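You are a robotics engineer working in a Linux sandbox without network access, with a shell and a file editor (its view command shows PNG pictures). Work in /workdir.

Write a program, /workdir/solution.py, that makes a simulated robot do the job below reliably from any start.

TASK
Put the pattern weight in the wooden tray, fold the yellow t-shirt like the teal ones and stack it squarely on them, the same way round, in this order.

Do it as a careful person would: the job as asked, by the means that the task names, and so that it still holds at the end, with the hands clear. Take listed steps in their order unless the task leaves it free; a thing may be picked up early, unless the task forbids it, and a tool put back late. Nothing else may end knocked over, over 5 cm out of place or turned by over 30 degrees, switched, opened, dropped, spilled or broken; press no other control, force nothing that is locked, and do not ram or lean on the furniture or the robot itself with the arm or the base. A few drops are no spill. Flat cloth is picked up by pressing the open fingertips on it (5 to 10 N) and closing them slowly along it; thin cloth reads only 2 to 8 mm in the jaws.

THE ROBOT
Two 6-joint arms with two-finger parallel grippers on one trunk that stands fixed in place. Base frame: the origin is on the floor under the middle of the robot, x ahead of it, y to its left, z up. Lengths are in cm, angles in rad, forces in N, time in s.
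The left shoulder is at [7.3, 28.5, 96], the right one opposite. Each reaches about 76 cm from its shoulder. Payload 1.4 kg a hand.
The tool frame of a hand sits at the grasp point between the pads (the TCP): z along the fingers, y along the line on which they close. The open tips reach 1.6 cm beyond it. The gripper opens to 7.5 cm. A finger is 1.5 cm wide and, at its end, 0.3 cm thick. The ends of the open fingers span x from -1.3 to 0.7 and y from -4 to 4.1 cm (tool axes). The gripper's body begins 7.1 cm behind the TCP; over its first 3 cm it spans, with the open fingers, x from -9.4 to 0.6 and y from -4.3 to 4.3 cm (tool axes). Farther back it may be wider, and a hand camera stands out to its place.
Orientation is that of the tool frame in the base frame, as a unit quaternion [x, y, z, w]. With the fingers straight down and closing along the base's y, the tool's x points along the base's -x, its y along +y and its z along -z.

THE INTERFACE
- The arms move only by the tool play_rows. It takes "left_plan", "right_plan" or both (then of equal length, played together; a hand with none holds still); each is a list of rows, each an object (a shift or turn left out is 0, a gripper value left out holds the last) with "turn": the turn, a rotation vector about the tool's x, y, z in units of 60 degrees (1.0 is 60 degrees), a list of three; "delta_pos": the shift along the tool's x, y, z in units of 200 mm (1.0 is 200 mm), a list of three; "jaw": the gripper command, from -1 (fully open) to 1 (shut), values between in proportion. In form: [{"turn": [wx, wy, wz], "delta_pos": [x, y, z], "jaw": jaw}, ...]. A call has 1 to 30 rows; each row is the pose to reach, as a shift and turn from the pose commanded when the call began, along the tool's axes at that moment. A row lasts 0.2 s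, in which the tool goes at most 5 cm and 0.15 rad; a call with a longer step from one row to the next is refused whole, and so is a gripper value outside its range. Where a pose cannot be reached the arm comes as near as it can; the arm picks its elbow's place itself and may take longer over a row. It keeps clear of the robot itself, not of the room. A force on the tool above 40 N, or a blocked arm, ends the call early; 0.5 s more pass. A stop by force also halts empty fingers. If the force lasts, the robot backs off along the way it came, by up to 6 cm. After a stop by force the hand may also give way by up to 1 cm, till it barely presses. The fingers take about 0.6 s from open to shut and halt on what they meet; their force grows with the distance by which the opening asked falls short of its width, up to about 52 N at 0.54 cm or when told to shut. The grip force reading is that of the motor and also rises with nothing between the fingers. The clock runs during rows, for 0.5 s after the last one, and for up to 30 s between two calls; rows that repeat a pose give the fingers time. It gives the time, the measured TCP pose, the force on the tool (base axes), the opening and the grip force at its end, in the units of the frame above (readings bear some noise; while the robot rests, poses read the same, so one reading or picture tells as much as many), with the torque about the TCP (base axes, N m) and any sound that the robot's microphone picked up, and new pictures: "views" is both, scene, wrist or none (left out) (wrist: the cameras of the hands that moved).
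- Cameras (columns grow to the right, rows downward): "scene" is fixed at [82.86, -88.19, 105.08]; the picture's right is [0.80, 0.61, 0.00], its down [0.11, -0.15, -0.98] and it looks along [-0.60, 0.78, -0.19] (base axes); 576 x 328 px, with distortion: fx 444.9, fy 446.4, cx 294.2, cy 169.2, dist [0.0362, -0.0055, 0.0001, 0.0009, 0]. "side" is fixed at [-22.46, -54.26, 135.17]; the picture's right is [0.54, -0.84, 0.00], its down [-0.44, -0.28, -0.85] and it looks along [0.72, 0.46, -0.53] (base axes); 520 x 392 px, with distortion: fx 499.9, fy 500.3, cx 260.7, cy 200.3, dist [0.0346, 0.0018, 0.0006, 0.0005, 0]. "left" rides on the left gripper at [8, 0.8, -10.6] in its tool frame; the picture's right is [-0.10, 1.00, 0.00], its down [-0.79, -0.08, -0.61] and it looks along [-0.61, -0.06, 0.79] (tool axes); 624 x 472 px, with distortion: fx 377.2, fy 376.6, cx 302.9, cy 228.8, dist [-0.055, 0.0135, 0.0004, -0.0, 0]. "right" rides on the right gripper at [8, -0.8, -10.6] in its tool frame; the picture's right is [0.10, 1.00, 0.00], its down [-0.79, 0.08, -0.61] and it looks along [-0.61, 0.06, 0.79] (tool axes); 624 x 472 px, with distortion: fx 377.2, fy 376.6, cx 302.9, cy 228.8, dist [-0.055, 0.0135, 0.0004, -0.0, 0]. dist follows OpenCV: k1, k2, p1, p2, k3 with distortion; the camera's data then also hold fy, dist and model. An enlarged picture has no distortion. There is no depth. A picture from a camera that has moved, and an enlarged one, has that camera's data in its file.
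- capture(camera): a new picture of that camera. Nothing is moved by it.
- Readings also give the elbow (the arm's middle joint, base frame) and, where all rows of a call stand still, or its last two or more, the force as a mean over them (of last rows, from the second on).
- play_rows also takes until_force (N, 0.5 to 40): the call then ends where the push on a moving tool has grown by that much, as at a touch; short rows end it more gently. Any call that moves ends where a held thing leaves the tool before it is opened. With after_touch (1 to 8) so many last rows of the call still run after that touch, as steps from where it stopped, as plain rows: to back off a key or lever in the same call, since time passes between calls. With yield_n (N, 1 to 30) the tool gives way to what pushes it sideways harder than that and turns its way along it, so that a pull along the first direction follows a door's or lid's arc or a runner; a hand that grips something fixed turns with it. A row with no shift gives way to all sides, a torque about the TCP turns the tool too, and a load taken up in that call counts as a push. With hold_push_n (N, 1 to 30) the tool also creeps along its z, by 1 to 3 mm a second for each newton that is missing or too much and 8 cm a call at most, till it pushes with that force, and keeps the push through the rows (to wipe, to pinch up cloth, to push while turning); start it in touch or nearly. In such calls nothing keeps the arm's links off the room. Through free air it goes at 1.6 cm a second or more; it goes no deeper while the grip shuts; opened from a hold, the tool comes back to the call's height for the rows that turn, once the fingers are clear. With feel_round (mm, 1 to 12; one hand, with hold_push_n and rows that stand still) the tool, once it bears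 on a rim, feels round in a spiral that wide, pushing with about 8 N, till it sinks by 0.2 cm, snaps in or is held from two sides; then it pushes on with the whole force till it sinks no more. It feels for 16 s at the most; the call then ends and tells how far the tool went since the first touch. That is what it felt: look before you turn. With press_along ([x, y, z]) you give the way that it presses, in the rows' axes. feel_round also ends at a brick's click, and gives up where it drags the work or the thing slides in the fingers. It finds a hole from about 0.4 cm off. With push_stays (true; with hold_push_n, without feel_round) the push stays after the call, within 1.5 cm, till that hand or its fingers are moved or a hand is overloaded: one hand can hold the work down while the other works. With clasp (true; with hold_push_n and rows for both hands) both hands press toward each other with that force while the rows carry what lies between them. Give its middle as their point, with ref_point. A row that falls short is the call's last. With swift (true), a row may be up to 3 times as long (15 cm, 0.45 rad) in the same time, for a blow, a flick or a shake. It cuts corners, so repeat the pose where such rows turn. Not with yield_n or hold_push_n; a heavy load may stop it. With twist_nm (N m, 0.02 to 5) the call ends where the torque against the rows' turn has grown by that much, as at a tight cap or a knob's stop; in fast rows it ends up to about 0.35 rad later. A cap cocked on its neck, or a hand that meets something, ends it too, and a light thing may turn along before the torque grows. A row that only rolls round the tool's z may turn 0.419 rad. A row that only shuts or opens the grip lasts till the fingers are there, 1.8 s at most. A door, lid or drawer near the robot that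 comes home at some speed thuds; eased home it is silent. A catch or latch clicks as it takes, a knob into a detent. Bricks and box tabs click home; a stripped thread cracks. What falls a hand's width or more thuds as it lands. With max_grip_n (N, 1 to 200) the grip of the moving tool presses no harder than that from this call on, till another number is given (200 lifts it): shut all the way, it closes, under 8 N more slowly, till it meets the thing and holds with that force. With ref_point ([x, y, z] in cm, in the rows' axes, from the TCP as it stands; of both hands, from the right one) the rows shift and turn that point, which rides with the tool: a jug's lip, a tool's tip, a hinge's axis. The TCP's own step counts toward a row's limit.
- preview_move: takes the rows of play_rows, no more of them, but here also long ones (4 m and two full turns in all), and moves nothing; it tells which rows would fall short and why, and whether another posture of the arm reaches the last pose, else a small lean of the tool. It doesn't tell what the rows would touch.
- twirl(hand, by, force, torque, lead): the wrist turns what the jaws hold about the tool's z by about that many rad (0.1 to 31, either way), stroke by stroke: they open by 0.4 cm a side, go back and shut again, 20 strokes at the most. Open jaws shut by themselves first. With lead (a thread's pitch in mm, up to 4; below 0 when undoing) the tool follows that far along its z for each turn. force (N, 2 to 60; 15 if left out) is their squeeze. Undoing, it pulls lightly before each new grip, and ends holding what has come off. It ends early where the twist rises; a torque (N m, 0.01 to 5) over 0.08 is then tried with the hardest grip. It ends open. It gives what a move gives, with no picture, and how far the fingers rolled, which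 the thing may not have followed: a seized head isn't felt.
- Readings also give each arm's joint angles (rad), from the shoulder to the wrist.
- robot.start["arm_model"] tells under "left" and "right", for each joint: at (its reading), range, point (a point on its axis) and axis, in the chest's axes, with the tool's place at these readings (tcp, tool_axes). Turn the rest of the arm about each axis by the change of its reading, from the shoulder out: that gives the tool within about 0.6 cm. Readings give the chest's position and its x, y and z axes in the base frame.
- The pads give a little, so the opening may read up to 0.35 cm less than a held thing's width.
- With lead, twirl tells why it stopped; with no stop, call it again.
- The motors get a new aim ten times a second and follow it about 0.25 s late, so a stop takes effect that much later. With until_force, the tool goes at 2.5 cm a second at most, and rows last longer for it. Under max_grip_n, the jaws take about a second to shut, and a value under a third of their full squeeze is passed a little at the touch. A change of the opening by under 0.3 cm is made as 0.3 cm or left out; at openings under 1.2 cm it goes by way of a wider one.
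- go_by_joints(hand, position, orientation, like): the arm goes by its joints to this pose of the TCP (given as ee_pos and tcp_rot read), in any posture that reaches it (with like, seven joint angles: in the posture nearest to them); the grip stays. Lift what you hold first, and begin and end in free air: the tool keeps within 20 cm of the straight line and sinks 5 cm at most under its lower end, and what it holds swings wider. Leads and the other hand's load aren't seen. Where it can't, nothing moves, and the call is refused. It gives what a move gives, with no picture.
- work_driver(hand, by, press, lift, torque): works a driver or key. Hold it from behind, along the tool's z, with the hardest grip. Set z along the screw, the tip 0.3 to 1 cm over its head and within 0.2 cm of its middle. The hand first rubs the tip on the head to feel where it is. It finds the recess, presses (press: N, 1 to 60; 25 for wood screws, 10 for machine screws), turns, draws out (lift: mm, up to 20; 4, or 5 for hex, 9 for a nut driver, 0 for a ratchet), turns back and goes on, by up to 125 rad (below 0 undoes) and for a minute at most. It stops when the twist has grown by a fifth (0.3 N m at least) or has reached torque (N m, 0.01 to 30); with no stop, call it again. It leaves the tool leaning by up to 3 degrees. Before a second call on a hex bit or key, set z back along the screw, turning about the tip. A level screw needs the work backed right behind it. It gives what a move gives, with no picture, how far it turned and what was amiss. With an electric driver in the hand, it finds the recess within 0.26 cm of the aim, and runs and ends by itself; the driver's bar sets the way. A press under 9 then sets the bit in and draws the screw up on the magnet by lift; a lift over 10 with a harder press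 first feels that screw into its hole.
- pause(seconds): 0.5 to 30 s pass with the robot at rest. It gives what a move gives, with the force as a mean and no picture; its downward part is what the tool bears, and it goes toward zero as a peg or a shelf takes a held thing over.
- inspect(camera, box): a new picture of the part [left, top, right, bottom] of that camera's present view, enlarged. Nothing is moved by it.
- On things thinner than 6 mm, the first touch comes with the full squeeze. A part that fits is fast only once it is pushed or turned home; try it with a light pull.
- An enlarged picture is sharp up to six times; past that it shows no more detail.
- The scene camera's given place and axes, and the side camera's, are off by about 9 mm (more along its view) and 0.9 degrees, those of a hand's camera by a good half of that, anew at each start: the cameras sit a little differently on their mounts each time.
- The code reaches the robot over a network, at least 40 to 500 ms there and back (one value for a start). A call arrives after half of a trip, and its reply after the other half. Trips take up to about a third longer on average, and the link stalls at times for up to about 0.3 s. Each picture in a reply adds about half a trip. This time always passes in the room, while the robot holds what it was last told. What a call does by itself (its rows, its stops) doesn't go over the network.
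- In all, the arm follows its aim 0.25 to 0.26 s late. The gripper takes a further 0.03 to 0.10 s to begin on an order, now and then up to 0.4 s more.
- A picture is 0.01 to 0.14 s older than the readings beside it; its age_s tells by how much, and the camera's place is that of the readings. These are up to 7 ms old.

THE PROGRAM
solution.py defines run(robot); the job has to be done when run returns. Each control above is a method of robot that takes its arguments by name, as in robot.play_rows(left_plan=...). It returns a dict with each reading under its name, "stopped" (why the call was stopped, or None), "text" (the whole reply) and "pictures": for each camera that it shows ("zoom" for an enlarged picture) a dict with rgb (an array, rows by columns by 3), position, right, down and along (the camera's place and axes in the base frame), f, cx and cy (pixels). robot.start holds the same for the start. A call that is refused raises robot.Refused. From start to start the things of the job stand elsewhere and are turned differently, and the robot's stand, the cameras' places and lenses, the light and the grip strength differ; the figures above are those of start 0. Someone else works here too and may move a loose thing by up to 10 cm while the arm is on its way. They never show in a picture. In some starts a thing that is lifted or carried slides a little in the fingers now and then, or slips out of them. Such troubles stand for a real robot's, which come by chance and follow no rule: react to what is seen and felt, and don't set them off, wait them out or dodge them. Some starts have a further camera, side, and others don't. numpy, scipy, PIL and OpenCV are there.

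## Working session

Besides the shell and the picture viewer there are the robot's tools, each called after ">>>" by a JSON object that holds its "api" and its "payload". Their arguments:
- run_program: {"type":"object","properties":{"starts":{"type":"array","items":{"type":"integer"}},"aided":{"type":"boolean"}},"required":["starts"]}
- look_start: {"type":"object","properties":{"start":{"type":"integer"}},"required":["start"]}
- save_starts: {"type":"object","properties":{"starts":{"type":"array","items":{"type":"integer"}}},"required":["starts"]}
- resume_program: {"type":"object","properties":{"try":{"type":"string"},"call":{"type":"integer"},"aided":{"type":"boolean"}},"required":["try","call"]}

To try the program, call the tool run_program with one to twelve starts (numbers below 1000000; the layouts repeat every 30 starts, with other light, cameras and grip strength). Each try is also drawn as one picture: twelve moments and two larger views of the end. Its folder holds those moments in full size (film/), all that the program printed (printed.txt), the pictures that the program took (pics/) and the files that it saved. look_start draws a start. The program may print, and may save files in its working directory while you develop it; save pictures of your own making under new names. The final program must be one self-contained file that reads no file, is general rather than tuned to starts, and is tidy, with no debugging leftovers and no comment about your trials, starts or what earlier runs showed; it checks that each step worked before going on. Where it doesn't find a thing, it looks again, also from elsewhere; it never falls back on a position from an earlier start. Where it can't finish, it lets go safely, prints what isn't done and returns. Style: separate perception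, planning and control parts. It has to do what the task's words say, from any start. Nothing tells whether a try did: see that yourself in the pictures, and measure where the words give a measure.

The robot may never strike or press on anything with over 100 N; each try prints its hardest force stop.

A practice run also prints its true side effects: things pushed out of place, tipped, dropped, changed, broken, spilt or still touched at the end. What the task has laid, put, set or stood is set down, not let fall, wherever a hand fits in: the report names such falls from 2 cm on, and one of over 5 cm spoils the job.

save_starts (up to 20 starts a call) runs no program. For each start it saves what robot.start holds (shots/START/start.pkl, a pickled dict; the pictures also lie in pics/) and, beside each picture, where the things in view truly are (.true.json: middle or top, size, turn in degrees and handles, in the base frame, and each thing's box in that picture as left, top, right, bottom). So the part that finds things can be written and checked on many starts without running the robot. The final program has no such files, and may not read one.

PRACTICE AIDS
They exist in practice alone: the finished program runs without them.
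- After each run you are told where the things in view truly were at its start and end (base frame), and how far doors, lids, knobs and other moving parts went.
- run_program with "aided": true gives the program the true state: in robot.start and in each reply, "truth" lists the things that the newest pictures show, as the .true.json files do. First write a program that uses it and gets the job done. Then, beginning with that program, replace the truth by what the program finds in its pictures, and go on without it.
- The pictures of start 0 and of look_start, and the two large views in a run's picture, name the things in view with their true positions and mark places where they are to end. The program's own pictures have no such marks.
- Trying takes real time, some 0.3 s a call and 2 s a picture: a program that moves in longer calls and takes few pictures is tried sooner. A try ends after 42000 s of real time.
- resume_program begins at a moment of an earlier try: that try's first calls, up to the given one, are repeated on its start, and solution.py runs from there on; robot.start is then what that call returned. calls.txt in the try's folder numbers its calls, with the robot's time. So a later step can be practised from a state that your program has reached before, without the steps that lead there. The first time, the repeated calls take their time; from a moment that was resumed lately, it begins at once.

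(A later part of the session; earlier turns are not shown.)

```bash
cd /workdir/dev; ls; wc -l src/*; cat build.sh; cat ed.py; cat y7.py
```

```text
a1.py
a2.py
a3.py
ba0.py
ba1.py
ba2.py
ba3.py
base.py
build.sh
c.sh
c1.py
c2.py
c3.py
c4.py
chk.py
dg.py
dg.sh
dry.sh
e1.py
e2.py
e3.py
e4.py
ed.py
fake.py
fallback_037.py
harness.py
kin0.py
l1.py
l2.py
l3.py
lab.sh
lab0.py
lab1.py
lay.py
lays.py
ld.py
lib.py
mf.py
mg.py
mh.py
mkstate.py
mm.py
mont.py
ms.py
mt.py
ortho.py
p1.py
p2.py
p3.py
pk.py
rep.sh
show.py
src
src_v1
src_v2
src_v3
src_v4
src_v5
src_v6
src_v7
src_v8
st
st.py
sv.py
sv0.py
sv1.py
t0.py
t1.py
t10.py
t11.py
t12.py
t13.py
t14.py
t15.py
t16.py
t17.py
t18.py
t19.py
t2.py
t20.py
t21.py
t22.py
t23.py
t24.py
t25.py
t26.py
t27.py
t28.py
t29.py
t3.py
t30.py
t31.py
t32.py
t33.py
t34.py
t35.py
t36.py
t37.py
t38.py
t39.py
t4.py
t40.py
t41.py
t42.py
t5.py
t6.py
t7.py
t8.py
t9.py
v1.py
x1.py
x2.py
x3.py
x4.py
x5.py
x6.py
x7.py
y1.py
y2.py
y3.py
y4.py
y5.py
y6.py
y7.py
y8.py
    21 src/a_head.py
   181 src/b_kin.py
   169 src/c_calib.py
   299 src/d_map.py
   205 src/e_shirt.py
   290 src/f_plan.py
   184 src/f_push.py
   118 src/f_shirt.py
   195 src/g_ctrl.py
    85 src/g_hands.py
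   243 src/h_job.py
   121 src/i_spread.py
    65 src/j_fold.py
   146 src/k_stack.py
    64 src/z_run.py
  2386 total
#!/bin/bash
cd /workdir/dev; if [ -z "$1" ]; then cat src/*.py > ../solution.py; else cat src/*.py harness.py "$@" > ../solution.py; fi; python3 -c "compile(open('/workdir/solution.py').read(),'s','exec')"
def sub(f,a,b,n=1):
    f=f if '/' in f or f in('harness.py','y2.py') else 'src/'+f
    s=open(f).read(); assert a in s,(f,a); open(f,'w').write(s.replace(a,b,n))
def cut(f,a,b,new):
    f=f if '/' in f or f in('harness.py','y2.py') else 'src/'+f
    s=open(f).read(); i=s.index(a); j=s.index(b,i+1) if b else len(s); open(f,'w').write(s[:i]+new+s[j:])
def fakery(b, robot):
    if b.weight is None: log('NO WEIGHT'); b.weight = np.array(DEV.truth['pattern weight']['centre'][:2])
    WeightStep(b).move_on(); b.weight = b.tray.frame.origin
    robot.weight = False; ClothHands.stretch = lambda *a: None; ClothHands.holding = lambda s: HANDS
    b.site = choose_site(b.table, b.tray); b.keep_clear(True); F = Frame(b.site.world((38.5, 0)), b.site.angle + math.pi)
    S = SpreadStep(b); S.lay_again(Lie.fitted(b.see_cloth(b.cloth.middle, 18, 3), F.angle), None, 0); S.hands.gather(b.cloth.middle, 0, S.middle, S.middle); S.hands.put_down(S.middle)
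    SpreadStep.run = lambda s: (robot.paint(F.world(PATTERN.outline)), Lie.fitted(b.see_cloth(b.site.world((19, 0)), 26, 5), F.angle))[1]
    _t, _r = FoldStep.tuck_in, FoldStep.roll_collar
    FoldStep.tuck_in = lambda s, l: (robot.paint(F.world([(0, 13), (14, 9), (36, 8.5), (38.5, 4), (38.5, -4), (36, -8.5), (0, -9)])), _t(s, l))[1]
    FoldStep.roll_collar = lambda s, l: (_r(s, l), robot.paint(F.world([(-0.8, 8.7), (18.8, 8.7), (18.8, -8.7), (-0.8, -8.7)])))
    def fp(s, g, *a): b.pile = Box(g, PILE_SIZE + 2); s.loaded and robot.paint(b.pile.corners())
    PileMover.look = fp; _d = StackStep.lay_on
    StackStep.lay_on = lambda s, p: (_d(s, p), robot.paint(b.pile.corners()))
def body(robot):
    if dry(robot):
        WeightStep.run = lambda s: fakery(s.bench, robot); WeightStep.is_done = lambda s: True; Packet.collar_flaw = lambda s: 0
    _run(robot)
def run(robot): devrun(robot, body)
```

```bash
cd /workdir/dev; cat src/h_job.py
```

```text
# ======================================================================================
# The job
# ======================================================================================

class Bench:
    """The robot at its table: looks around, and knows where the things last stood."""

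    def __init__(self, robot):
        self.arms = Arms(robot)
        self.eyes = self.reach = self.viewpoints = None
        self.table = self.tray = self.pile = self.weight = self.cloth = None

    def survey(self):
        """Look over the whole table, calibrate the arms on these pictures and find the things."""
        arms, views = self.arms, []
        arms.rest()
        for swing in (0, -14, 8):
            for postures in SURVEY:
                arms.travel({hand: mirrored(hand, np.add(posture, (swing, 0, 0, 0, 0, 0))) for hand, posture in zip(HANDS, postures)},
                            JAW_OPEN, settle=4, views='wrist')
                arms.learn_friction()
                views += [arms.view(hand) for hand in HANDS]
            arms.rest()
            missing = self.settle_in(views)
            if not missing:
                return
        raise Unfinished(f'{missing} is not to be seen')

    def settle_in(self, views):
        """Find the things in these views; gives the name of one that they do not show."""
        self.eyes = Eyes(views)
        self.reach = self.arms.reach = Reach(self.eyes.models)
        chart = TableMap([self.eyes.prepare(view) for view in views], Frame(np.array([50.0, -8.0]), 0.0), (96, 156), 3, 1.0)
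        self.weight = find_weight(chart)
        cloth, teal = find_cloth(chart, self.weight), find_teal(chart)
        if cloth is None or teal is None:
            return 'the yellow t-shirt' if cloth is None else 'the teal pile'
        self.cloth, self.pile = Patch(chart, cloth), fit_box(chart.outline(teal))
        self.table = find_table(chart, self.cloth.middle)
        self.tray = find_tray(chart, self.table)
        if self.tray is None:
            return 'the wooden tray'
        self.viewpoints = Viewpoints(self.eyes, self.has_room)
        return None

    def has_room(self, points):
        """Whether these points of a hand stay over the part of the table that is in use, and off the trunk."""
        local = self.table.local(points[:, :2])
        ends = self.table.local([self.tray.frame.origin, self.pile.frame.origin])[:, 1]
        return bool(local[:, 0].max() < 55 and ends.min() - 30 < local[:, 1].min() and local[:, 1].max() < ends.max() + 20
                    and points[:, 0].min() > 14)

    def keep_clear(self, of_pile):
        """Have the grippers' bodies and cameras kept off the tray with its weight, and perhaps off the pile."""
        weight = Box(Frame(self.weight, 0.0), np.full(2, 2 * WEIGHT_RADIUS))
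        self.reach.obstacles = [(self.tray, TRAY_RIM), (weight, TRAY_FLOOR + WEIGHT_HEIGHT)] + [(self.pile, PILE_HEIGHT)] * of_pile

    def grip_place(self, wanted, depth, room):
        """The nearest place so deep within the cloth that is on the table, with so much room from the tray and the pile."""
        places = self.cloth.chart.places
        free = (self.table.local(places)[..., 0] > 1.2) & (np.minimum(self.tray.distance(places), self.pile.distance(places)) > room)
        return self.cloth.inner_point(wanted, depth, free)

    def photograph(self, centre, radius, count, hands=HANDS):
        """Views of a disc on the table, taken with one hand at a time."""
        chosen, views = self.viewpoints.choose(centre, radius, count, hands), []
        if any(arm_gap({**self.arms.aim, hand: REST[hand]}) < 5 for hand in HANDS):
            with contextlib.suppress(Blocked):
                self.arms.rest()
        for hand in sorted(hands, key=lambda hand: -length(self.arms.aim[hand] - REST[hand])):
            postures = [q for who, q in chosen if who == hand]
            while postures:
                postures.sort(key=lambda q: length(q - self.arms.aim[hand]))
                try:
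                    self.arms.rest([other_hand(hand)])
                    self.arms.travel({hand: postures[0]}, JAW_OPEN, settle=4, views='wrist')
                    views.append(self.eyes.prepare(self.arms.view(hand)))
                except Blocked:
                    self.arms.let_go()
                del postures[0]
        if not views:
            raise Unfinished('the arms cannot move to look')
        return views

    def chart(self, centre, radius, count, height, scale=5, hands=HANDS):
        views = self.photograph(centre, radius, count, hands)
        return TableMap(views, Frame(np.array(centre, float), self.table.angle), (2 * radius + 12,) * 2, scale, height)

    def see(self, name, find, centre, radius, count, height, hands=HANDS):
        """A thing's patch, sought ever more widely until the whole of it is seen."""
        for _ in range(4):
            chart = self.chart(centre, radius, count, height, 6 if radius < 35 else 3, hands)
            mask = find(chart)
            if mask is not None:
                inside = np.pad(chart.seen[1:-1, 1:-1], 1) | (self.table.local(chart.places)[..., 0] < 0)
                if (grown(mask, 2) & ~inside).sum() < 4 * chart.scale:
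                    return Patch(chart, mask)
                centre = chart.places[mask].mean(0)
            radius, count, hands = radius + (6 if mask is not None else 18), count + 2, HANDS
        raise Unfinished(f'{name} is lost from sight')

    def see_cloth(self, centre, radius, count, height=0.8):
        self.cloth = self.see('the yellow t-shirt', functools.partial(find_cloth, weight=self.weight), centre, radius, count, height)
        return self.cloth


class WeightStep:
    """Puts the pattern weight in the tray, by way of a spot in the middle if no arm reaches both."""
    EASY_TILT, MOST_TILT = 0.5, 0.73
    CARRY_HEIGHT, USUAL_SAG = 1.5, 1.0

    def __init__(self, bench):
        self.bench, self.arms, self.reach = bench, bench.arms, bench.reach
        self.beyond, self.height = 0.1, 0.1

    def run(self):
        bench, self.reach.obstacles = self.bench, []
        if bench.weight is None:
            bench.weight = bench.cloth.middle
            self.look_again()
        for _ in range(12):
            try:
                self.move_on()
            except Blocked:
                self.arms.let_go()
            if self.is_done():
                return
        raise Unfinished('the pattern weight would not go into the tray')

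    def is_done(self):
        self.look_again()
        return self.bench.tray.distance(self.bench.weight) < -WEIGHT_RADIUS

    def look_again(self):
        bench = self.bench
        for radius, count in ((16, 3), (30, 6), (45, 10)):
            chart = bench.chart(bench.weight, radius, count, 1.0, 4)
            weight = find_weight(chart)
            if weight is not None:
                bench.weight = weight
                if length(weight - bench.tray.frame.origin) > 8:
                    chart = bench.chart(bench.tray.frame.origin, 20, 3, 1.0, 4)
                bench.tray = find_tray(chart, bench.table) or bench.tray
                return
        raise Unfinished('the pattern weight is lost from sight')

    def strain(self, hand, tilt, height, place):
        return self.reach.strains({hand: Pose(at_height(place, height), outward(hand, place), tilt)}).max()

    def tilts(self, hand, place):
        """The tilts with which this hand can work at this place while the other one rests."""
        return {tilt for tilt in np.arange(-0.4, self.MOST_TILT, 0.02) if not any(self.strain(hand, tilt, height, place) for height in (0, 5))}

    def move_on(self):
        """Carry the weight to the tray, or to where it can be taken anew for that."""
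        bench = self.bench
        terrain = Terrain(bench.table, [(bench.cloth.distance, 7.0), (bench.pile.distance, 4.2), (bench.tray.distance, TRAY_RIM)])
        handover = terrain.handover(bench.weight, bench.tray.frame.origin)
        spots = bench.tray.frame.world([(x * (bench.tray.size[0] / 2 - 5.5), 0) for x in (0, -1, 1)])
        options = []
        for hand in HANDS:
            taking = self.tilts(hand, bench.weight)
            for goals in (spots, [handover] * (length(handover - bench.weight) > 6)):
                ways = [(abs(tilt) + 0.03 * length(goal - goals[0]), tilt, goal) for goal in goals for tilt in taking & self.tilts(hand, goal)]
                if ways:
                    cost, tilt, goal = min(ways, key=lambda way: way[0])
                    places, heights = terrain.route(bench.weight, goal, functools.partial(self.strain, hand, tilt, 2.0))
                    cost += self.EASY_TILT * (goals is not spots) + 0.15 * max(heights.max() - TRAY_RIM, 0)
                    options.append((cost, hand, tilt, places, heights, goals is spots))
        if not options:
            raise Unfinished('the pattern weight or its tray is out of reach')
        _, hand, tilt, *way = min(options, key=lambda option: option[0])
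        if self.pick_up(hand, tilt):
            self.carry(hand, *way)

    def sight(self, hand):
        """The hand's present picture as a map of what lies around its fingers."""
        view = self.bench.eyes.prepare(self.arms.view(hand))
        return TableMap([view], Frame(self.arms.tip(hand)[:2], 0.0), (30, 30), 8, 0.7)

    def pick_up(self, hand, tilt):
        """Grip the weight by its foot; after a miss, the next grip is lower and reaches a little more or less far."""
        bench, arms = self.bench, self.arms

        def above(height):
            away = outward(hand, bench.weight)
            return {hand: Pose(at_height(bench.weight + (self.beyond + 0.5 * tilt) * heading(away), height), away, tilt)}

        arms.rest([other_hand(hand)])
        arms.go(above(12), JAW_OPEN)
        for height in (8.0, 4.5):
            for _ in range(3):
                arms.glide([above(height)], settle=3, views='wrist')
                seen = find_weight(self.sight(hand))
                if seen is None:
                    return False
                moved, bench.weight = length(seen - bench.weight), seen
                if moved < 1.2:
                    break
        arms.glide([above(self.height)], 6.0, settle=2)
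        arms.jaws([hand], 0.0, settle=1)
        if self.holds(hand):
            return True
        self.beyond, self.height = (self.beyond + 1.4) % 2.1 - 0.7, max(self.height - 0.5, -0.9)
        arms.let_go([hand])
        return False

    def holds(self, hand):
        return abs(self.arms.opening(hand) - 2 * WEIGHT_RADIUS + 0.2) < 0.7

    def carry(self, hand, places, heights, into_tray):
        bench, arms = self.bench, self.arms
        held, grip = arms.pose[hand], arms.tip(hand)[2] - TABLE_Z

        def over(place, height):
            return {hand: Pose(at_height(place, grip + height), outward(hand, place), held.tilt)}

        track = [over(place, height + self.CARRY_HEIGHT) for place, height in zip(places, heights)]
        sag = self.USUAL_SAG
        arms.glide([shifted(track[0], sag * UP)], 6.0)
        for first in range(0, len(track), 6):
            bench.weight = arms.tip(hand)[:2]
            if not self.holds(hand):
                return arms.let_go([hand])
            sag = np.clip((sag + arms.pose[hand].tip[2] - arms.tip(hand)[2]) / 2, 0.5, 2.0)
            arms.follow([shifted(poses, sag * UP) for poses in track[first:first + 6]])
        floor = TRAY_FLOOR if into_tray else 0.0
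        if into_tray and not self.is_over_tray(hand):
            back = np.flatnonzero(heights == heights.min())[-1]
            arms.follow([shifted(poses, sag * UP) for poses in track[back:][::-1]])
            places, floor = places[:back + 1], 0.0
        bench.weight = places[-1]
        arms.glide([over(places[-1], floor - 0.25)], 4.0, settle=1)
        return arms.let_go([hand])

    def is_over_tray(self, hand):
        """Whether there is wood all around the held weight, as far as the hand's camera sees."""
        self.arms.play({hand: [self.arms.aim[hand]]}, settle=1, views='wrist')
        chart = self.sight(hand)
        near = chart.seen & (np.linalg.norm(chart.places - self.arms.tip(hand)[:2], axis=-1) < 4.0)
        return is_bare(chart.tones)[near].sum() < 0.1 * near.sum() + 1
```

```bash
cd /workdir/dev; cat src/i_spread.py src/j_fold.py src/k_stack.py src/z_run.py
```

```text
class SpreadStep:
    """Lays the shirt out flat and face down with its collar toward the robot, hanging it by each end in turn."""
    OPENING, INSET, ROOM = 4.0, 1.3, 3.7
    HEM_DROP, SHOULDER_DROP, CLEARANCE = 37.3, 34.2, 4.0
    HEAP_AREA, ROUGH_FIT, GOOD_FIT = 450.0, 42.0, 58.0
    ROUNDS = 30

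    def __init__(self, bench):
        self.bench, self.arms, self.reach, self.hands = bench, bench.arms, bench.reach, ClothHands(bench.arms)
        self.site = choose_site(bench.table, bench.tray)
        self.middle, self.last_held, self.stalled = self.site.world((PATTERN.LENGTH / 2, 0)), [], 0
        self.area = Box(Frame(self.middle, self.site.angle), np.array([PATTERN.LENGTH + 10, 2 * PATTERN.HALF_WIDTH + 5]))

    def run(self):
        """Gives how the shirt lies once it is ready to be folded."""
        held, mishaps = None, 0
        for tried in range(self.ROUNDS):
            patch = self.bench.see_cloth(*((self.middle, 26, 5) if held else (self.bench.cloth.middle, 18, 3)))
            lie = Lie.fitted(patch, self.site.angle + math.pi)
            if held == 'hem' and self.is_ready(lie, min(tried / 20, 1)):
                return lie
            self.stalled = 0 if lie.score > self.GOOD_FIT else self.stalled + 1
            try:
                held, mishaps = self.lay_again(lie, held, mishaps // 2), 0
            except Blocked:
                self.hands.put_down(self.middle)
                held, mishaps = None, mishaps + 1
        raise Unfinished('the yellow t-shirt would not lie flat')

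    def is_ready(self, lie, patience):
        """Whether the shirt lies smooth and face down with both sleeves showing; more is let pass as patience runs out."""
        sleeves = min(lie.extent(side, 21, 29)[1] for side in (1, -1))
        return (lie.score > 72 - 15 * patience and lie.cover() > 0.98 and lie.creases() < 0.01 + 0.1 * patience
                and sleeves > 15.5 - 4 * patience and abs(wrap(lie.frame.angle - math.pi - self.site.angle)) < 0.2 and not lie.is_face_up())

    def choices(self, lie, held):
        """Ends to hang the shirt by, each with a place per hand, the most promising first."""
        ends, patch = ('hem', 'shoulders') if held == 'shoulders' else ('shoulders', 'hem'), lie.patch
        corners = {'hem': [lie.hem_corner(side) for side in (-1, 1)], 'shoulders': [lie.shoulder(side) for side in (-1, 1)]}
        if lie.score > self.GOOD_FIT:
            order = -1 if lie.is_face_up() else 1
            yield from ((end, dict(zip(HANDS, corners[end][::order]))) for end in ends)
        if self.stalled >= 6 and self.stalled % 3 == 0 and patch.area > self.HEAP_AREA:
            sides = [end_corners(patch, self.site.angle + side * math.pi / 2) for side in (1, -1)]
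            sides.sort(key=lambda pair: abs(length(pair[0] - pair[1]) - 2 * PATTERN.HALF_WIDTH))
            yield from (('hem', uncrossed(pair)) for pair in sides)
        if lie.score > (self.ROUGH_FIT if held == 'hem' else self.GOOD_FIT):
            yield from ((end, uncrossed(corners[end])) for end in ends)
        if held and patch.area > self.HEAP_AREA:
            yield ends[0], uncrossed(end_corners(patch, self.site.angle + (ends[0] == 'shoulders') * math.pi))
        yield 'shoulders', dict(zip(HANDS, far_corners(patch, self.last_held)))
        yield 'shoulders', uncrossed(far_corners(patch, self.last_held))

    def lay_again(self, lie, held, skipped):
        """Hang the shirt by an end and lay it, or heap it up where both hands reach it; gives the end that was held."""
        for end, grips in itertools.islice(self.choices(lie, held), 2 * skipped, None):
            crossed = abs(pair_frame(grips).angle) > 1.7
            poses = self.poses_for({other_hand(hand): place for hand, place in grips.items()} if crossed else grips)
            if poses and crossed:
                poses = self.poses_for(self.hand_over(self.take(poses)))
                if not poses:
                    return None
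            if poses:
                span = self.take(poses)
                self.push_out(span) if end == 'hem' else self.drag_in(span, held is None)
                return end
        self.hands.gather(self.bench.grip_place(self.middle, 2.5, self.ROOM), 0.0, lie.patch.middle, self.middle)
        return None

    def poses_for(self, grips):
        """Poses that pinch the cloth near a place per hand, or None."""
        places = {hand: self.bench.grip_place(place, self.INSET, self.ROOM) for hand, place in grips.items()}
        angle = pair_frame(places).angle
        return pinch_poses(self.reach, places, angle + math.pi / 2, 1.2 if abs(angle) < 1 else 0.3)

    def take(self, poses):
        """Pinch the cloth and lift it a little."""
        poses = self.hands.pinch(poses, self.OPENING, dict.fromkeys(HANDS, self.bench.cloth.middle), 10.0)
        span = Span(poses)
        span.width = max(span.width - 0.5, 18)
        self.hands.carry([shifted(poses, 5 * UP)], 25)
        return span

    def hand_over(self, span):
        """Turn two places that the arms would have to cross for until they lie one behind the other; gives them then."""
        turn = 1.45 if span.frame.local(self.bench.cloth.middle)[0] < 0 else -1.45
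        place = np.array([44, np.clip(self.middle[1] + 3, -6, 6)])
        spot = Frame(place + (max(15 - self.bench.table.local(place)[0], 0), 0), turn)
        halfway = Frame(spot.origin + (3, -9), (span.frame.angle + turn) / 2)
        self.hands.carry([span.loosely_at(between(halfway, spot, share), height) for share, height in ((0, 14), (0.6, 8), (0.9, 2), (1, 0))],
                         25, settle=1)
        grips = {other_hand(hand): self.arms.tip(hand)[:2] for hand in HANDS}
        self.hands.release(HANDS, self.OPENING)
        self.bench.see_cloth(spot.origin, 18, 3)
        return grips

    def drag_in(self, span, from_heap):
        """Lay the shirt from far to near, its hem first."""
        drop = self.SHOULDER_DROP
        last = span.limit(self.reach, self.site, np.arange(PATTERN.LENGTH - drop - 3 * from_heap, 15, 0.5), 0, 0.45)
        first = span.limit(self.reach, self.site, np.arange(last + drop + 12, 20, -1.0), drop + self.CLEARANCE, 1.45)
        self.lay(span, first, last, drop)

    def push_out(self, span):
        """Lay the shirt from near to far, its collar first."""
        drop = self.HEM_DROP
        last = span.limit(self.reach, self.site, np.arange(drop, 20, -0.5), 0, 0.72)
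        first = span.limit(self.reach, self.site, np.arange(21 - self.site.origin[0], 15, 1.0), drop + self.CLEARANCE, 1.0)
        self.lay(span, first, last, drop)

    def lay(self, span, first, last, drop):
        site, top, way = self.site, drop + self.CLEARANCE, np.sign(last - first)
        start = Frame(site.world((first, 0)), site.angle)
        self.hands.carry([span.loosely_at(between(span.frame, start, 0.4), 0.6 * top), span.at(site, first, top)], 35, settle=1)
        self.hands.stretch(span, site, first, top)
        path = [(first + 0.5 * way, drop + 1), (first + 3 * way, drop - 3), (last - 2.5 * way, 1.5), (last, 0.0)]
        self.hands.carry([span.at(site, along, height) for along, height in path], 25, settle=1)
        self.last_held = [self.arms.tip(hand)[:2] for hand in HANDS]
        self.hands.release(HANDS, self.OPENING)


class FoldStep:
    """Folds the spread shirt: both sides in, then the collar's half over onto the hem's."""
    FOLD_LINE, WIDEST, SWEEP_TO, SWEEP_DIP, SWEEP_HEIGHT = 8.8, 8.3, 5.2, -0.2, 0.4
    GRIP_APART, COLLAR_TO, COLLAR_ASIDE = 12.6, 1.0, 0.4

    def __init__(self, bench):
        self.bench, self.arms, self.reach, self.hands = bench, bench.arms, bench.reach, ClothHands(bench.arms)

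    def run(self, lie):
        for side in (1, -1):
            self.turn_in(lie, side, (22, 31), 7.5)
        self.roll_collar(self.tuck_in(lie))
        return Packet(self.bench.see_cloth(lie.frame.world((8, 0)), 13, 3, 1.5), wrap(lie.frame.angle - math.pi))

    def turn_in(self, lie, side, stretch, least_arc):
        """Take what reaches out farthest on a stretch of one side by its very tip, and lay it across the back."""
        place = self.bench.grip_place(lie.frame.world(lie.extent(side, *stretch) * (1, side)), 0.7, 2.6)
        along, across = lie.frame.local(place) * (1, side)
        poses = single_pinch(self.reach, place, bearing(lie.across))
        goals = dict.fromkeys(poses, lie.frame.world((along + 0.5, side * min(2 * self.FOLD_LINE - across, 3.0))))
        poses = self.hands.pinch(poses, 2.6, goals, drawn=1.0)
        self.arms.glide(carry_over(poses, goals, arc_profile(max(0.76 * (across - self.FOLD_LINE), least_arc)), 0.8, 0.6), 14, settle=1)
        self.hands.release(list(poses), 1.6)

    def tuck_in(self, lie):
        """Turn or roll in what still stands out at the sides; gives how the strip lies then."""
        flaps = [(side, *flap) for flap in (((-2, 7), 12.2), ((21, 34), 10.3)) for side in (1, -1)]
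        sweeps = [(4.0, 8.55), (4.0, 8.55), (11.0, 8.9), (18.0, 9.15), (27.0, 9.2)]
        while True:
            strip = Lie(self.bench.see_cloth(lie.frame.world((20, 0)), 21, 3, 1.0), lie.frame).centred()
            jutting = [(side, stretch, most) for side, stretch, most in flaps if strip.extent(side, *stretch)[1] > most]
            widths = {along: {hand: strip.extent(-SIDE[hand], along - 4, along + 3)[1] for hand in HANDS} for along, _ in sweeps}
            wide = [(along, most) for along, most in sweeps if max(widths[along].values()) > most]
            if jutting:
                flaps.remove(jutting[0])
                self.turn_in(strip, *jutting[0][:2], 4.5)
            elif wide:
                sweeps.remove(wide[0])
                self.sweep(strip, wide[0][0], widths[wide[0][0]])
            else:
                return strip

    def sweep(self, strip, along, widths):
        """Stroke inward from both sides with shut fingertips; where a side is narrow enough, they only back it."""
        def at(across, height):
            return {hand: Pose(at_height(strip.frame.world((along, -SIDE[hand] * across[hand])), height),
                               bearing(-strip.along), 0.35, SIDE[hand] * 0.2) for hand in HANDS}

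        starts = {hand: width + 1.8 for hand, width in widths.items()}
        ends = {hand: self.SWEEP_TO if width > self.WIDEST - 0.3 else width for hand, width in widths.items()}
        self.arms.go(at(starts, 7), 0.0, settle=1)
        self.arms.glide([at(starts, self.SWEEP_DIP)], 10, settle=1)
        self.arms.glide([at(ends, self.SWEEP_HEIGHT)], 6, settle=1)
        self.arms.shift(HANDS, 8 * UP)

    def roll_collar(self, strip):
        """Take the strip by both corners at the collar and roll that half over."""
        places = {hand: self.bench.grip_place(strip.frame.world((36.0, -SIDE[hand] * self.GRIP_APART / 2)), 1.8, 2.6) for hand in HANDS}
        corners = {hand: strip.frame.local(place) + (0, strip.middle_line(2, 16) + self.COLLAR_ASIDE) for hand, place in places.items()}
        goals = {hand: strip.frame.world((self.COLLAR_TO + 0.7 * (34.8 - x), y)) for hand, (x, y) in corners.items()}
        poses = self.hands.pinch(edge_pinches(self.reach, places, bearing(-strip.along)), 3.5, dict.fromkeys(HANDS, strip.frame.world((26, 0))))
        self.arms.glide(carry_over(poses, goals, roll_profile(6.5), 3.0), 14, settle=1)
        self.hands.release(HANDS, 2.5)


class PileMover:
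    """Slides the teal pile over the table: out of the way, to where both hands reach it, and back to its place."""
    PRESS_INSET, DRAW_LAG = 5.0, 2.0

    def __init__(self, bench):
        self.bench, self.arms, self.pusher = bench, bench.arms, Pusher(bench.reach)
        self.loaded, self.home = False, None

    def look(self, guess, count=2, hands=HANDS):
        find, height = functools.partial(find_teal, loaded=self.loaded), PILE_HEIGHT + (1.5 if self.loaded else -1)
        self.bench.pile = square_up(self.bench.see('the teal pile', find, guess.origin, 13, count, height, hands).outline, guess.angle)

    def find_home(self):
        """Look which way round the pile lies; where it is first seen, or where someone else has put it, is its place."""
        bench, last_seen = self.bench, self.bench.pile.frame.origin
        patch = bench.see('the teal pile', find_teal, last_seen, 15, 3, PILE_HEIGHT - 1)
        bench.pile = turned_to_collar(patch.chart.views, patch.outline, PILE_HEIGHT, (self.home or bench.table).angle)
        if self.home is None or length(bench.pile.frame.origin - last_seen) > 3:
            self.home = bench.pile.frame

    def clear(self, area):
        """Slide the pile out of this box, if it stands in it."""
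        if pile_gap(state_of(self.bench.pile.frame), area) < -1.0:
            self.find_home()
            self.slide(miss_of_room(area), [fit_box(self.bench.cloth.outline)])

    def fetch(self, packet):
        """Bring the pile to where the shirt in this box can be laid on it."""
        self.find_home()
        self.slide(miss_of_reach(packet.frame.angle), [Box(packet.frame, packet.size + 3)])
        self.look(self.bench.pile.frame, 3)

    def put_back(self):
        self.slide(miss_of(self.home, 0.8, 0.1), [])

    def is_home(self):
        frame = self.bench.pile.frame
        return self.home is None or (length(frame.origin - self.home.origin) < 4.5 and abs(wrap(frame.angle - self.home.angle)) < 0.45)

    def slide(self, miss, obstacles):
        """Move the pile, looking after each stroke, until it misses its goal by little."""
        bench = self.bench
        bench.keep_clear(False)
        crowding = crowding_of(bench.table, self.home, [bench.tray, *obstacles])
        for _ in range(18):
            frame = bench.pile.frame
            strokes = self.pusher.plan(frame, miss, crowding, not self.loaded) if miss(state_of(frame)) > 0.6 else []
            if not strokes:
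                return
            stroke, expected = strokes[0], self.pusher.outcome(frame, strokes[0])
            try:
                if stroke.on_top:
                    self.draw(stroke.hand, frame.origin, expected.origin - frame.origin)
                else:
                    self.push(stroke.hand, self.pusher.rows(frame, stroke))
            except Blocked:
                self.arms.let_go()
            self.look(expected, 2, [stroke.hand])

    def draw(self, hand, middle, way):
        arms, away = self.arms, outward(hand, middle)
        place, lag = middle - self.PRESS_INSET * heading(away), self.DRAW_LAG * unit(way)

        def at(shift, height):
            return {hand: Pose(at_height(place + shift, height), away, 0.3)}

        arms.rest([other_hand(hand)])
        arms.go(at(0, 12), 6.5, settle=1)
        arms.glide([at(0, PILE_HEIGHT + 1.5)], 12)
        arms.glide([at(0, 0)], 4, settle=1)
        arms.glide([at(way + lag, 0), at(way + lag / 2, 2), at(way, PILE_HEIGHT + 1)], 8)
        arms.shift([hand], 7 * UP)

    def push(self, hand, rows):
        """Play a stroke just above the table, bit by bit so as to keep the fingertips from rising."""
        arms, back, trim = self.arms, rows[-3][hand].tip - rows[-1][hand].tip, 0.0
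        rows = [shifted(poses, arms.felt_table(hand) * UP) for poses in rows]
        arms.rest([other_hand(hand)])
        arms.go(shifted(rows[0], 10 * UP), 0.0, settle=1)
        arms.glide(rows[:1], 14)
        for bit in np.split(rows[1:], range(2, len(rows) - 2, 3)):
            arms.follow([shifted(poses, trim * UP) for poses in bit])
            trim = np.clip(0.3 * trim + 0.7 * (arms.pose[hand].tip[2] - arms.tip(hand)[2]), -0.7, 0.4)
        arms.glide([shifted(rows[-1], back), shifted(rows[-1], back + 10 * UP)], 15)


class StackStep:
    """Has the pile slid within reach of both hands, lays the folded shirt on it and has it slid back."""
    GRIP_APART, GRIP_INSET, SPRING = 12.6, 1.3, 0.6
    RISE, DESCENT = ((0, 3), (0, 10), (2, 18), (3, 24.5)), ((21, 24.5), (20, 20), (13, 14.5), (6, 12))

    def __init__(self, bench, mover):
        self.bench, self.reach, self.hands, self.mover = bench, bench.reach, ClothHands(bench.arms), mover

    def run(self, packet, allowed):
        """Gives how badly the shirt has come to lie; if worse than allowed, it is taken off the pile again."""
        bench, frame = self.bench, packet.box.frame
        self.mover.fetch(packet.box)
        bench.keep_clear(True)
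        try:
            self.lay_on(Packet(bench.see_cloth(frame.origin, 13, 3, 1.5), frame.angle).box)
        except Blocked:
            self.hands.put_down(frame.origin)
        self.mover.loaded = self.flaw() < allowed
        if not self.mover.loaded:
            self.take_off(frame.origin)
        self.mover.put_back()
        return self.flaw() if self.mover.loaded else math.inf

    def flaw(self):
        pile = self.bench.pile.frame
        packet = Packet(self.bench.see_cloth(pile.origin, 13, 3, PILE_HEIGHT + 1.5), pile.angle)
        return max(*packet.flaws(), packet.collar_flaw(), packet.misfit(pile))

    def take_off(self, spot):
        """Lift the shirt off the pile and onto this spot."""
        bench = self.bench
        for _ in range(4):
            if bench.pile.distance(bench.cloth.outline).min() > 0 and bench.pile.distance(bench.cloth.middle) > 0:
                return
            place = bench.cloth.inner_point(bench.pile.frame.origin, 2.5)
            try:
                self.hands.gather(place, PILE_HEIGHT * (bench.pile.distance(place) < 2.0), bench.cloth.middle, spot)
            except Blocked:
                self.hands.put_down(spot)
            bench.see_cloth(spot, 20, 3)

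    def lay_on(self, packet):
        """Lift the folded shirt by its fold, carry it beyond the pile and lower it there while drawing it over the top."""
        bench, frame, pile = self.bench, packet.frame, self.bench.pile.frame
        places = {hand: bench.grip_place(frame.world((-packet.size[0] / 2, SIDE[hand] * self.GRIP_APART / 2)), self.GRIP_INSET, 3.0)
                  for hand in HANDS}
        inward = {hand: place + heading(frame.angle) for hand, place in places.items()}
        poses = self.hands.pinch(edge_pinches(self.reach, places, frame.angle), 4.0, inward, 9.0)

        def over(base, along, height):
            return {hand: Pose(at_height(base.world(frame.local(pose.tip[:2]) + (along, 0)), height),
                               pose.yaw + wrap(base.angle - frame.angle), pose.tilt, pose.lean) for hand, pose in poses.items()}

        halfway = over(between(frame, pile, 0.5), *np.mean([self.RISE[-1], self.DESCENT[0]], axis=0))
        self.hands.carry([over(frame, *station) for station in self.RISE] + [halfway, over(pile, *self.DESCENT[0])], 13, settle=2)
        descent = [*self.DESCENT[1:], (self.SPRING + 1.5, PILE_HEIGHT + 4), (self.SPRING, PILE_HEIGHT + 0.8)]
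        self.hands.carry([over(pile, *station) for station in descent], 10, settle=1)
        self.hands.release(HANDS, 2.5)


class Job:
    """Takes the steps in their order, and knows which are still to do."""
    TASKS = {'weight': 'putting the pattern weight in the tray', 'shirt': 'folding the yellow t-shirt neatly and stacking it',
             'pile': 'putting the teal pile back in its place'}
    ALLOWED_FLAWS = (0.85, 0.9, 0.95, 1.0, 1.15, 3.0)

    def __init__(self, robot):
        self.bench, self.mover, self.to_do = Bench(robot), None, {'weight', 'shirt'}

    def run(self):
        self.bench.survey()
        weight = WeightStep(self.bench)
        weight.run()
        self.to_do.remove('weight')
        self.fold_and_stack()
        self.to_do.add('weight')
        if not weight.is_done():
            weight.run()
        self.to_do.remove('weight')

    def fold_and_stack(self):
        """Fold the shirt anew until it lies neatly on the pile, letting a little more pass each time."""
        self.mover = PileMover(self.bench)
        for allowed in self.ALLOWED_FLAWS:
            packet = self.fold()
            if packet is None or packet.flaw_when_carried() > allowed:
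                continue
            flaw = StackStep(self.bench, self.mover).run(packet, allowed + 0.15)
            if flaw < 1.2:
                self.to_do.remove('shirt')
            if flaw < math.inf:
                return

    def fold(self):
        bench, spread = self.bench, SpreadStep(self.bench)
        self.mover.clear(spread.area)
        bench.keep_clear(True)
        try:
            return FoldStep(bench).run(spread.run())
        except Blocked:
            ClothHands(bench.arms).put_down(bench.cloth.middle)
            return None

    def left_undone(self):
        away = {'pile'} if self.mover and not self.mover.is_home() else set()
        return [words for task, words in self.TASKS.items() if task in self.to_do | away]

    def withdraw(self):
        arms = self.bench.arms
        arms.let_go()
        arms.rest()


def run(robot):
    job = Job(robot)
    for part in (job.run, job.withdraw):
        try:
            part()
        except (Unfinished, Blocked, robot.Refused) as trouble:
            print(f'Stopped: {trouble}.')
    left = job.left_undone()
    print(f'Not done: {"; ".join(left)}.' if left else 'Done.')
```

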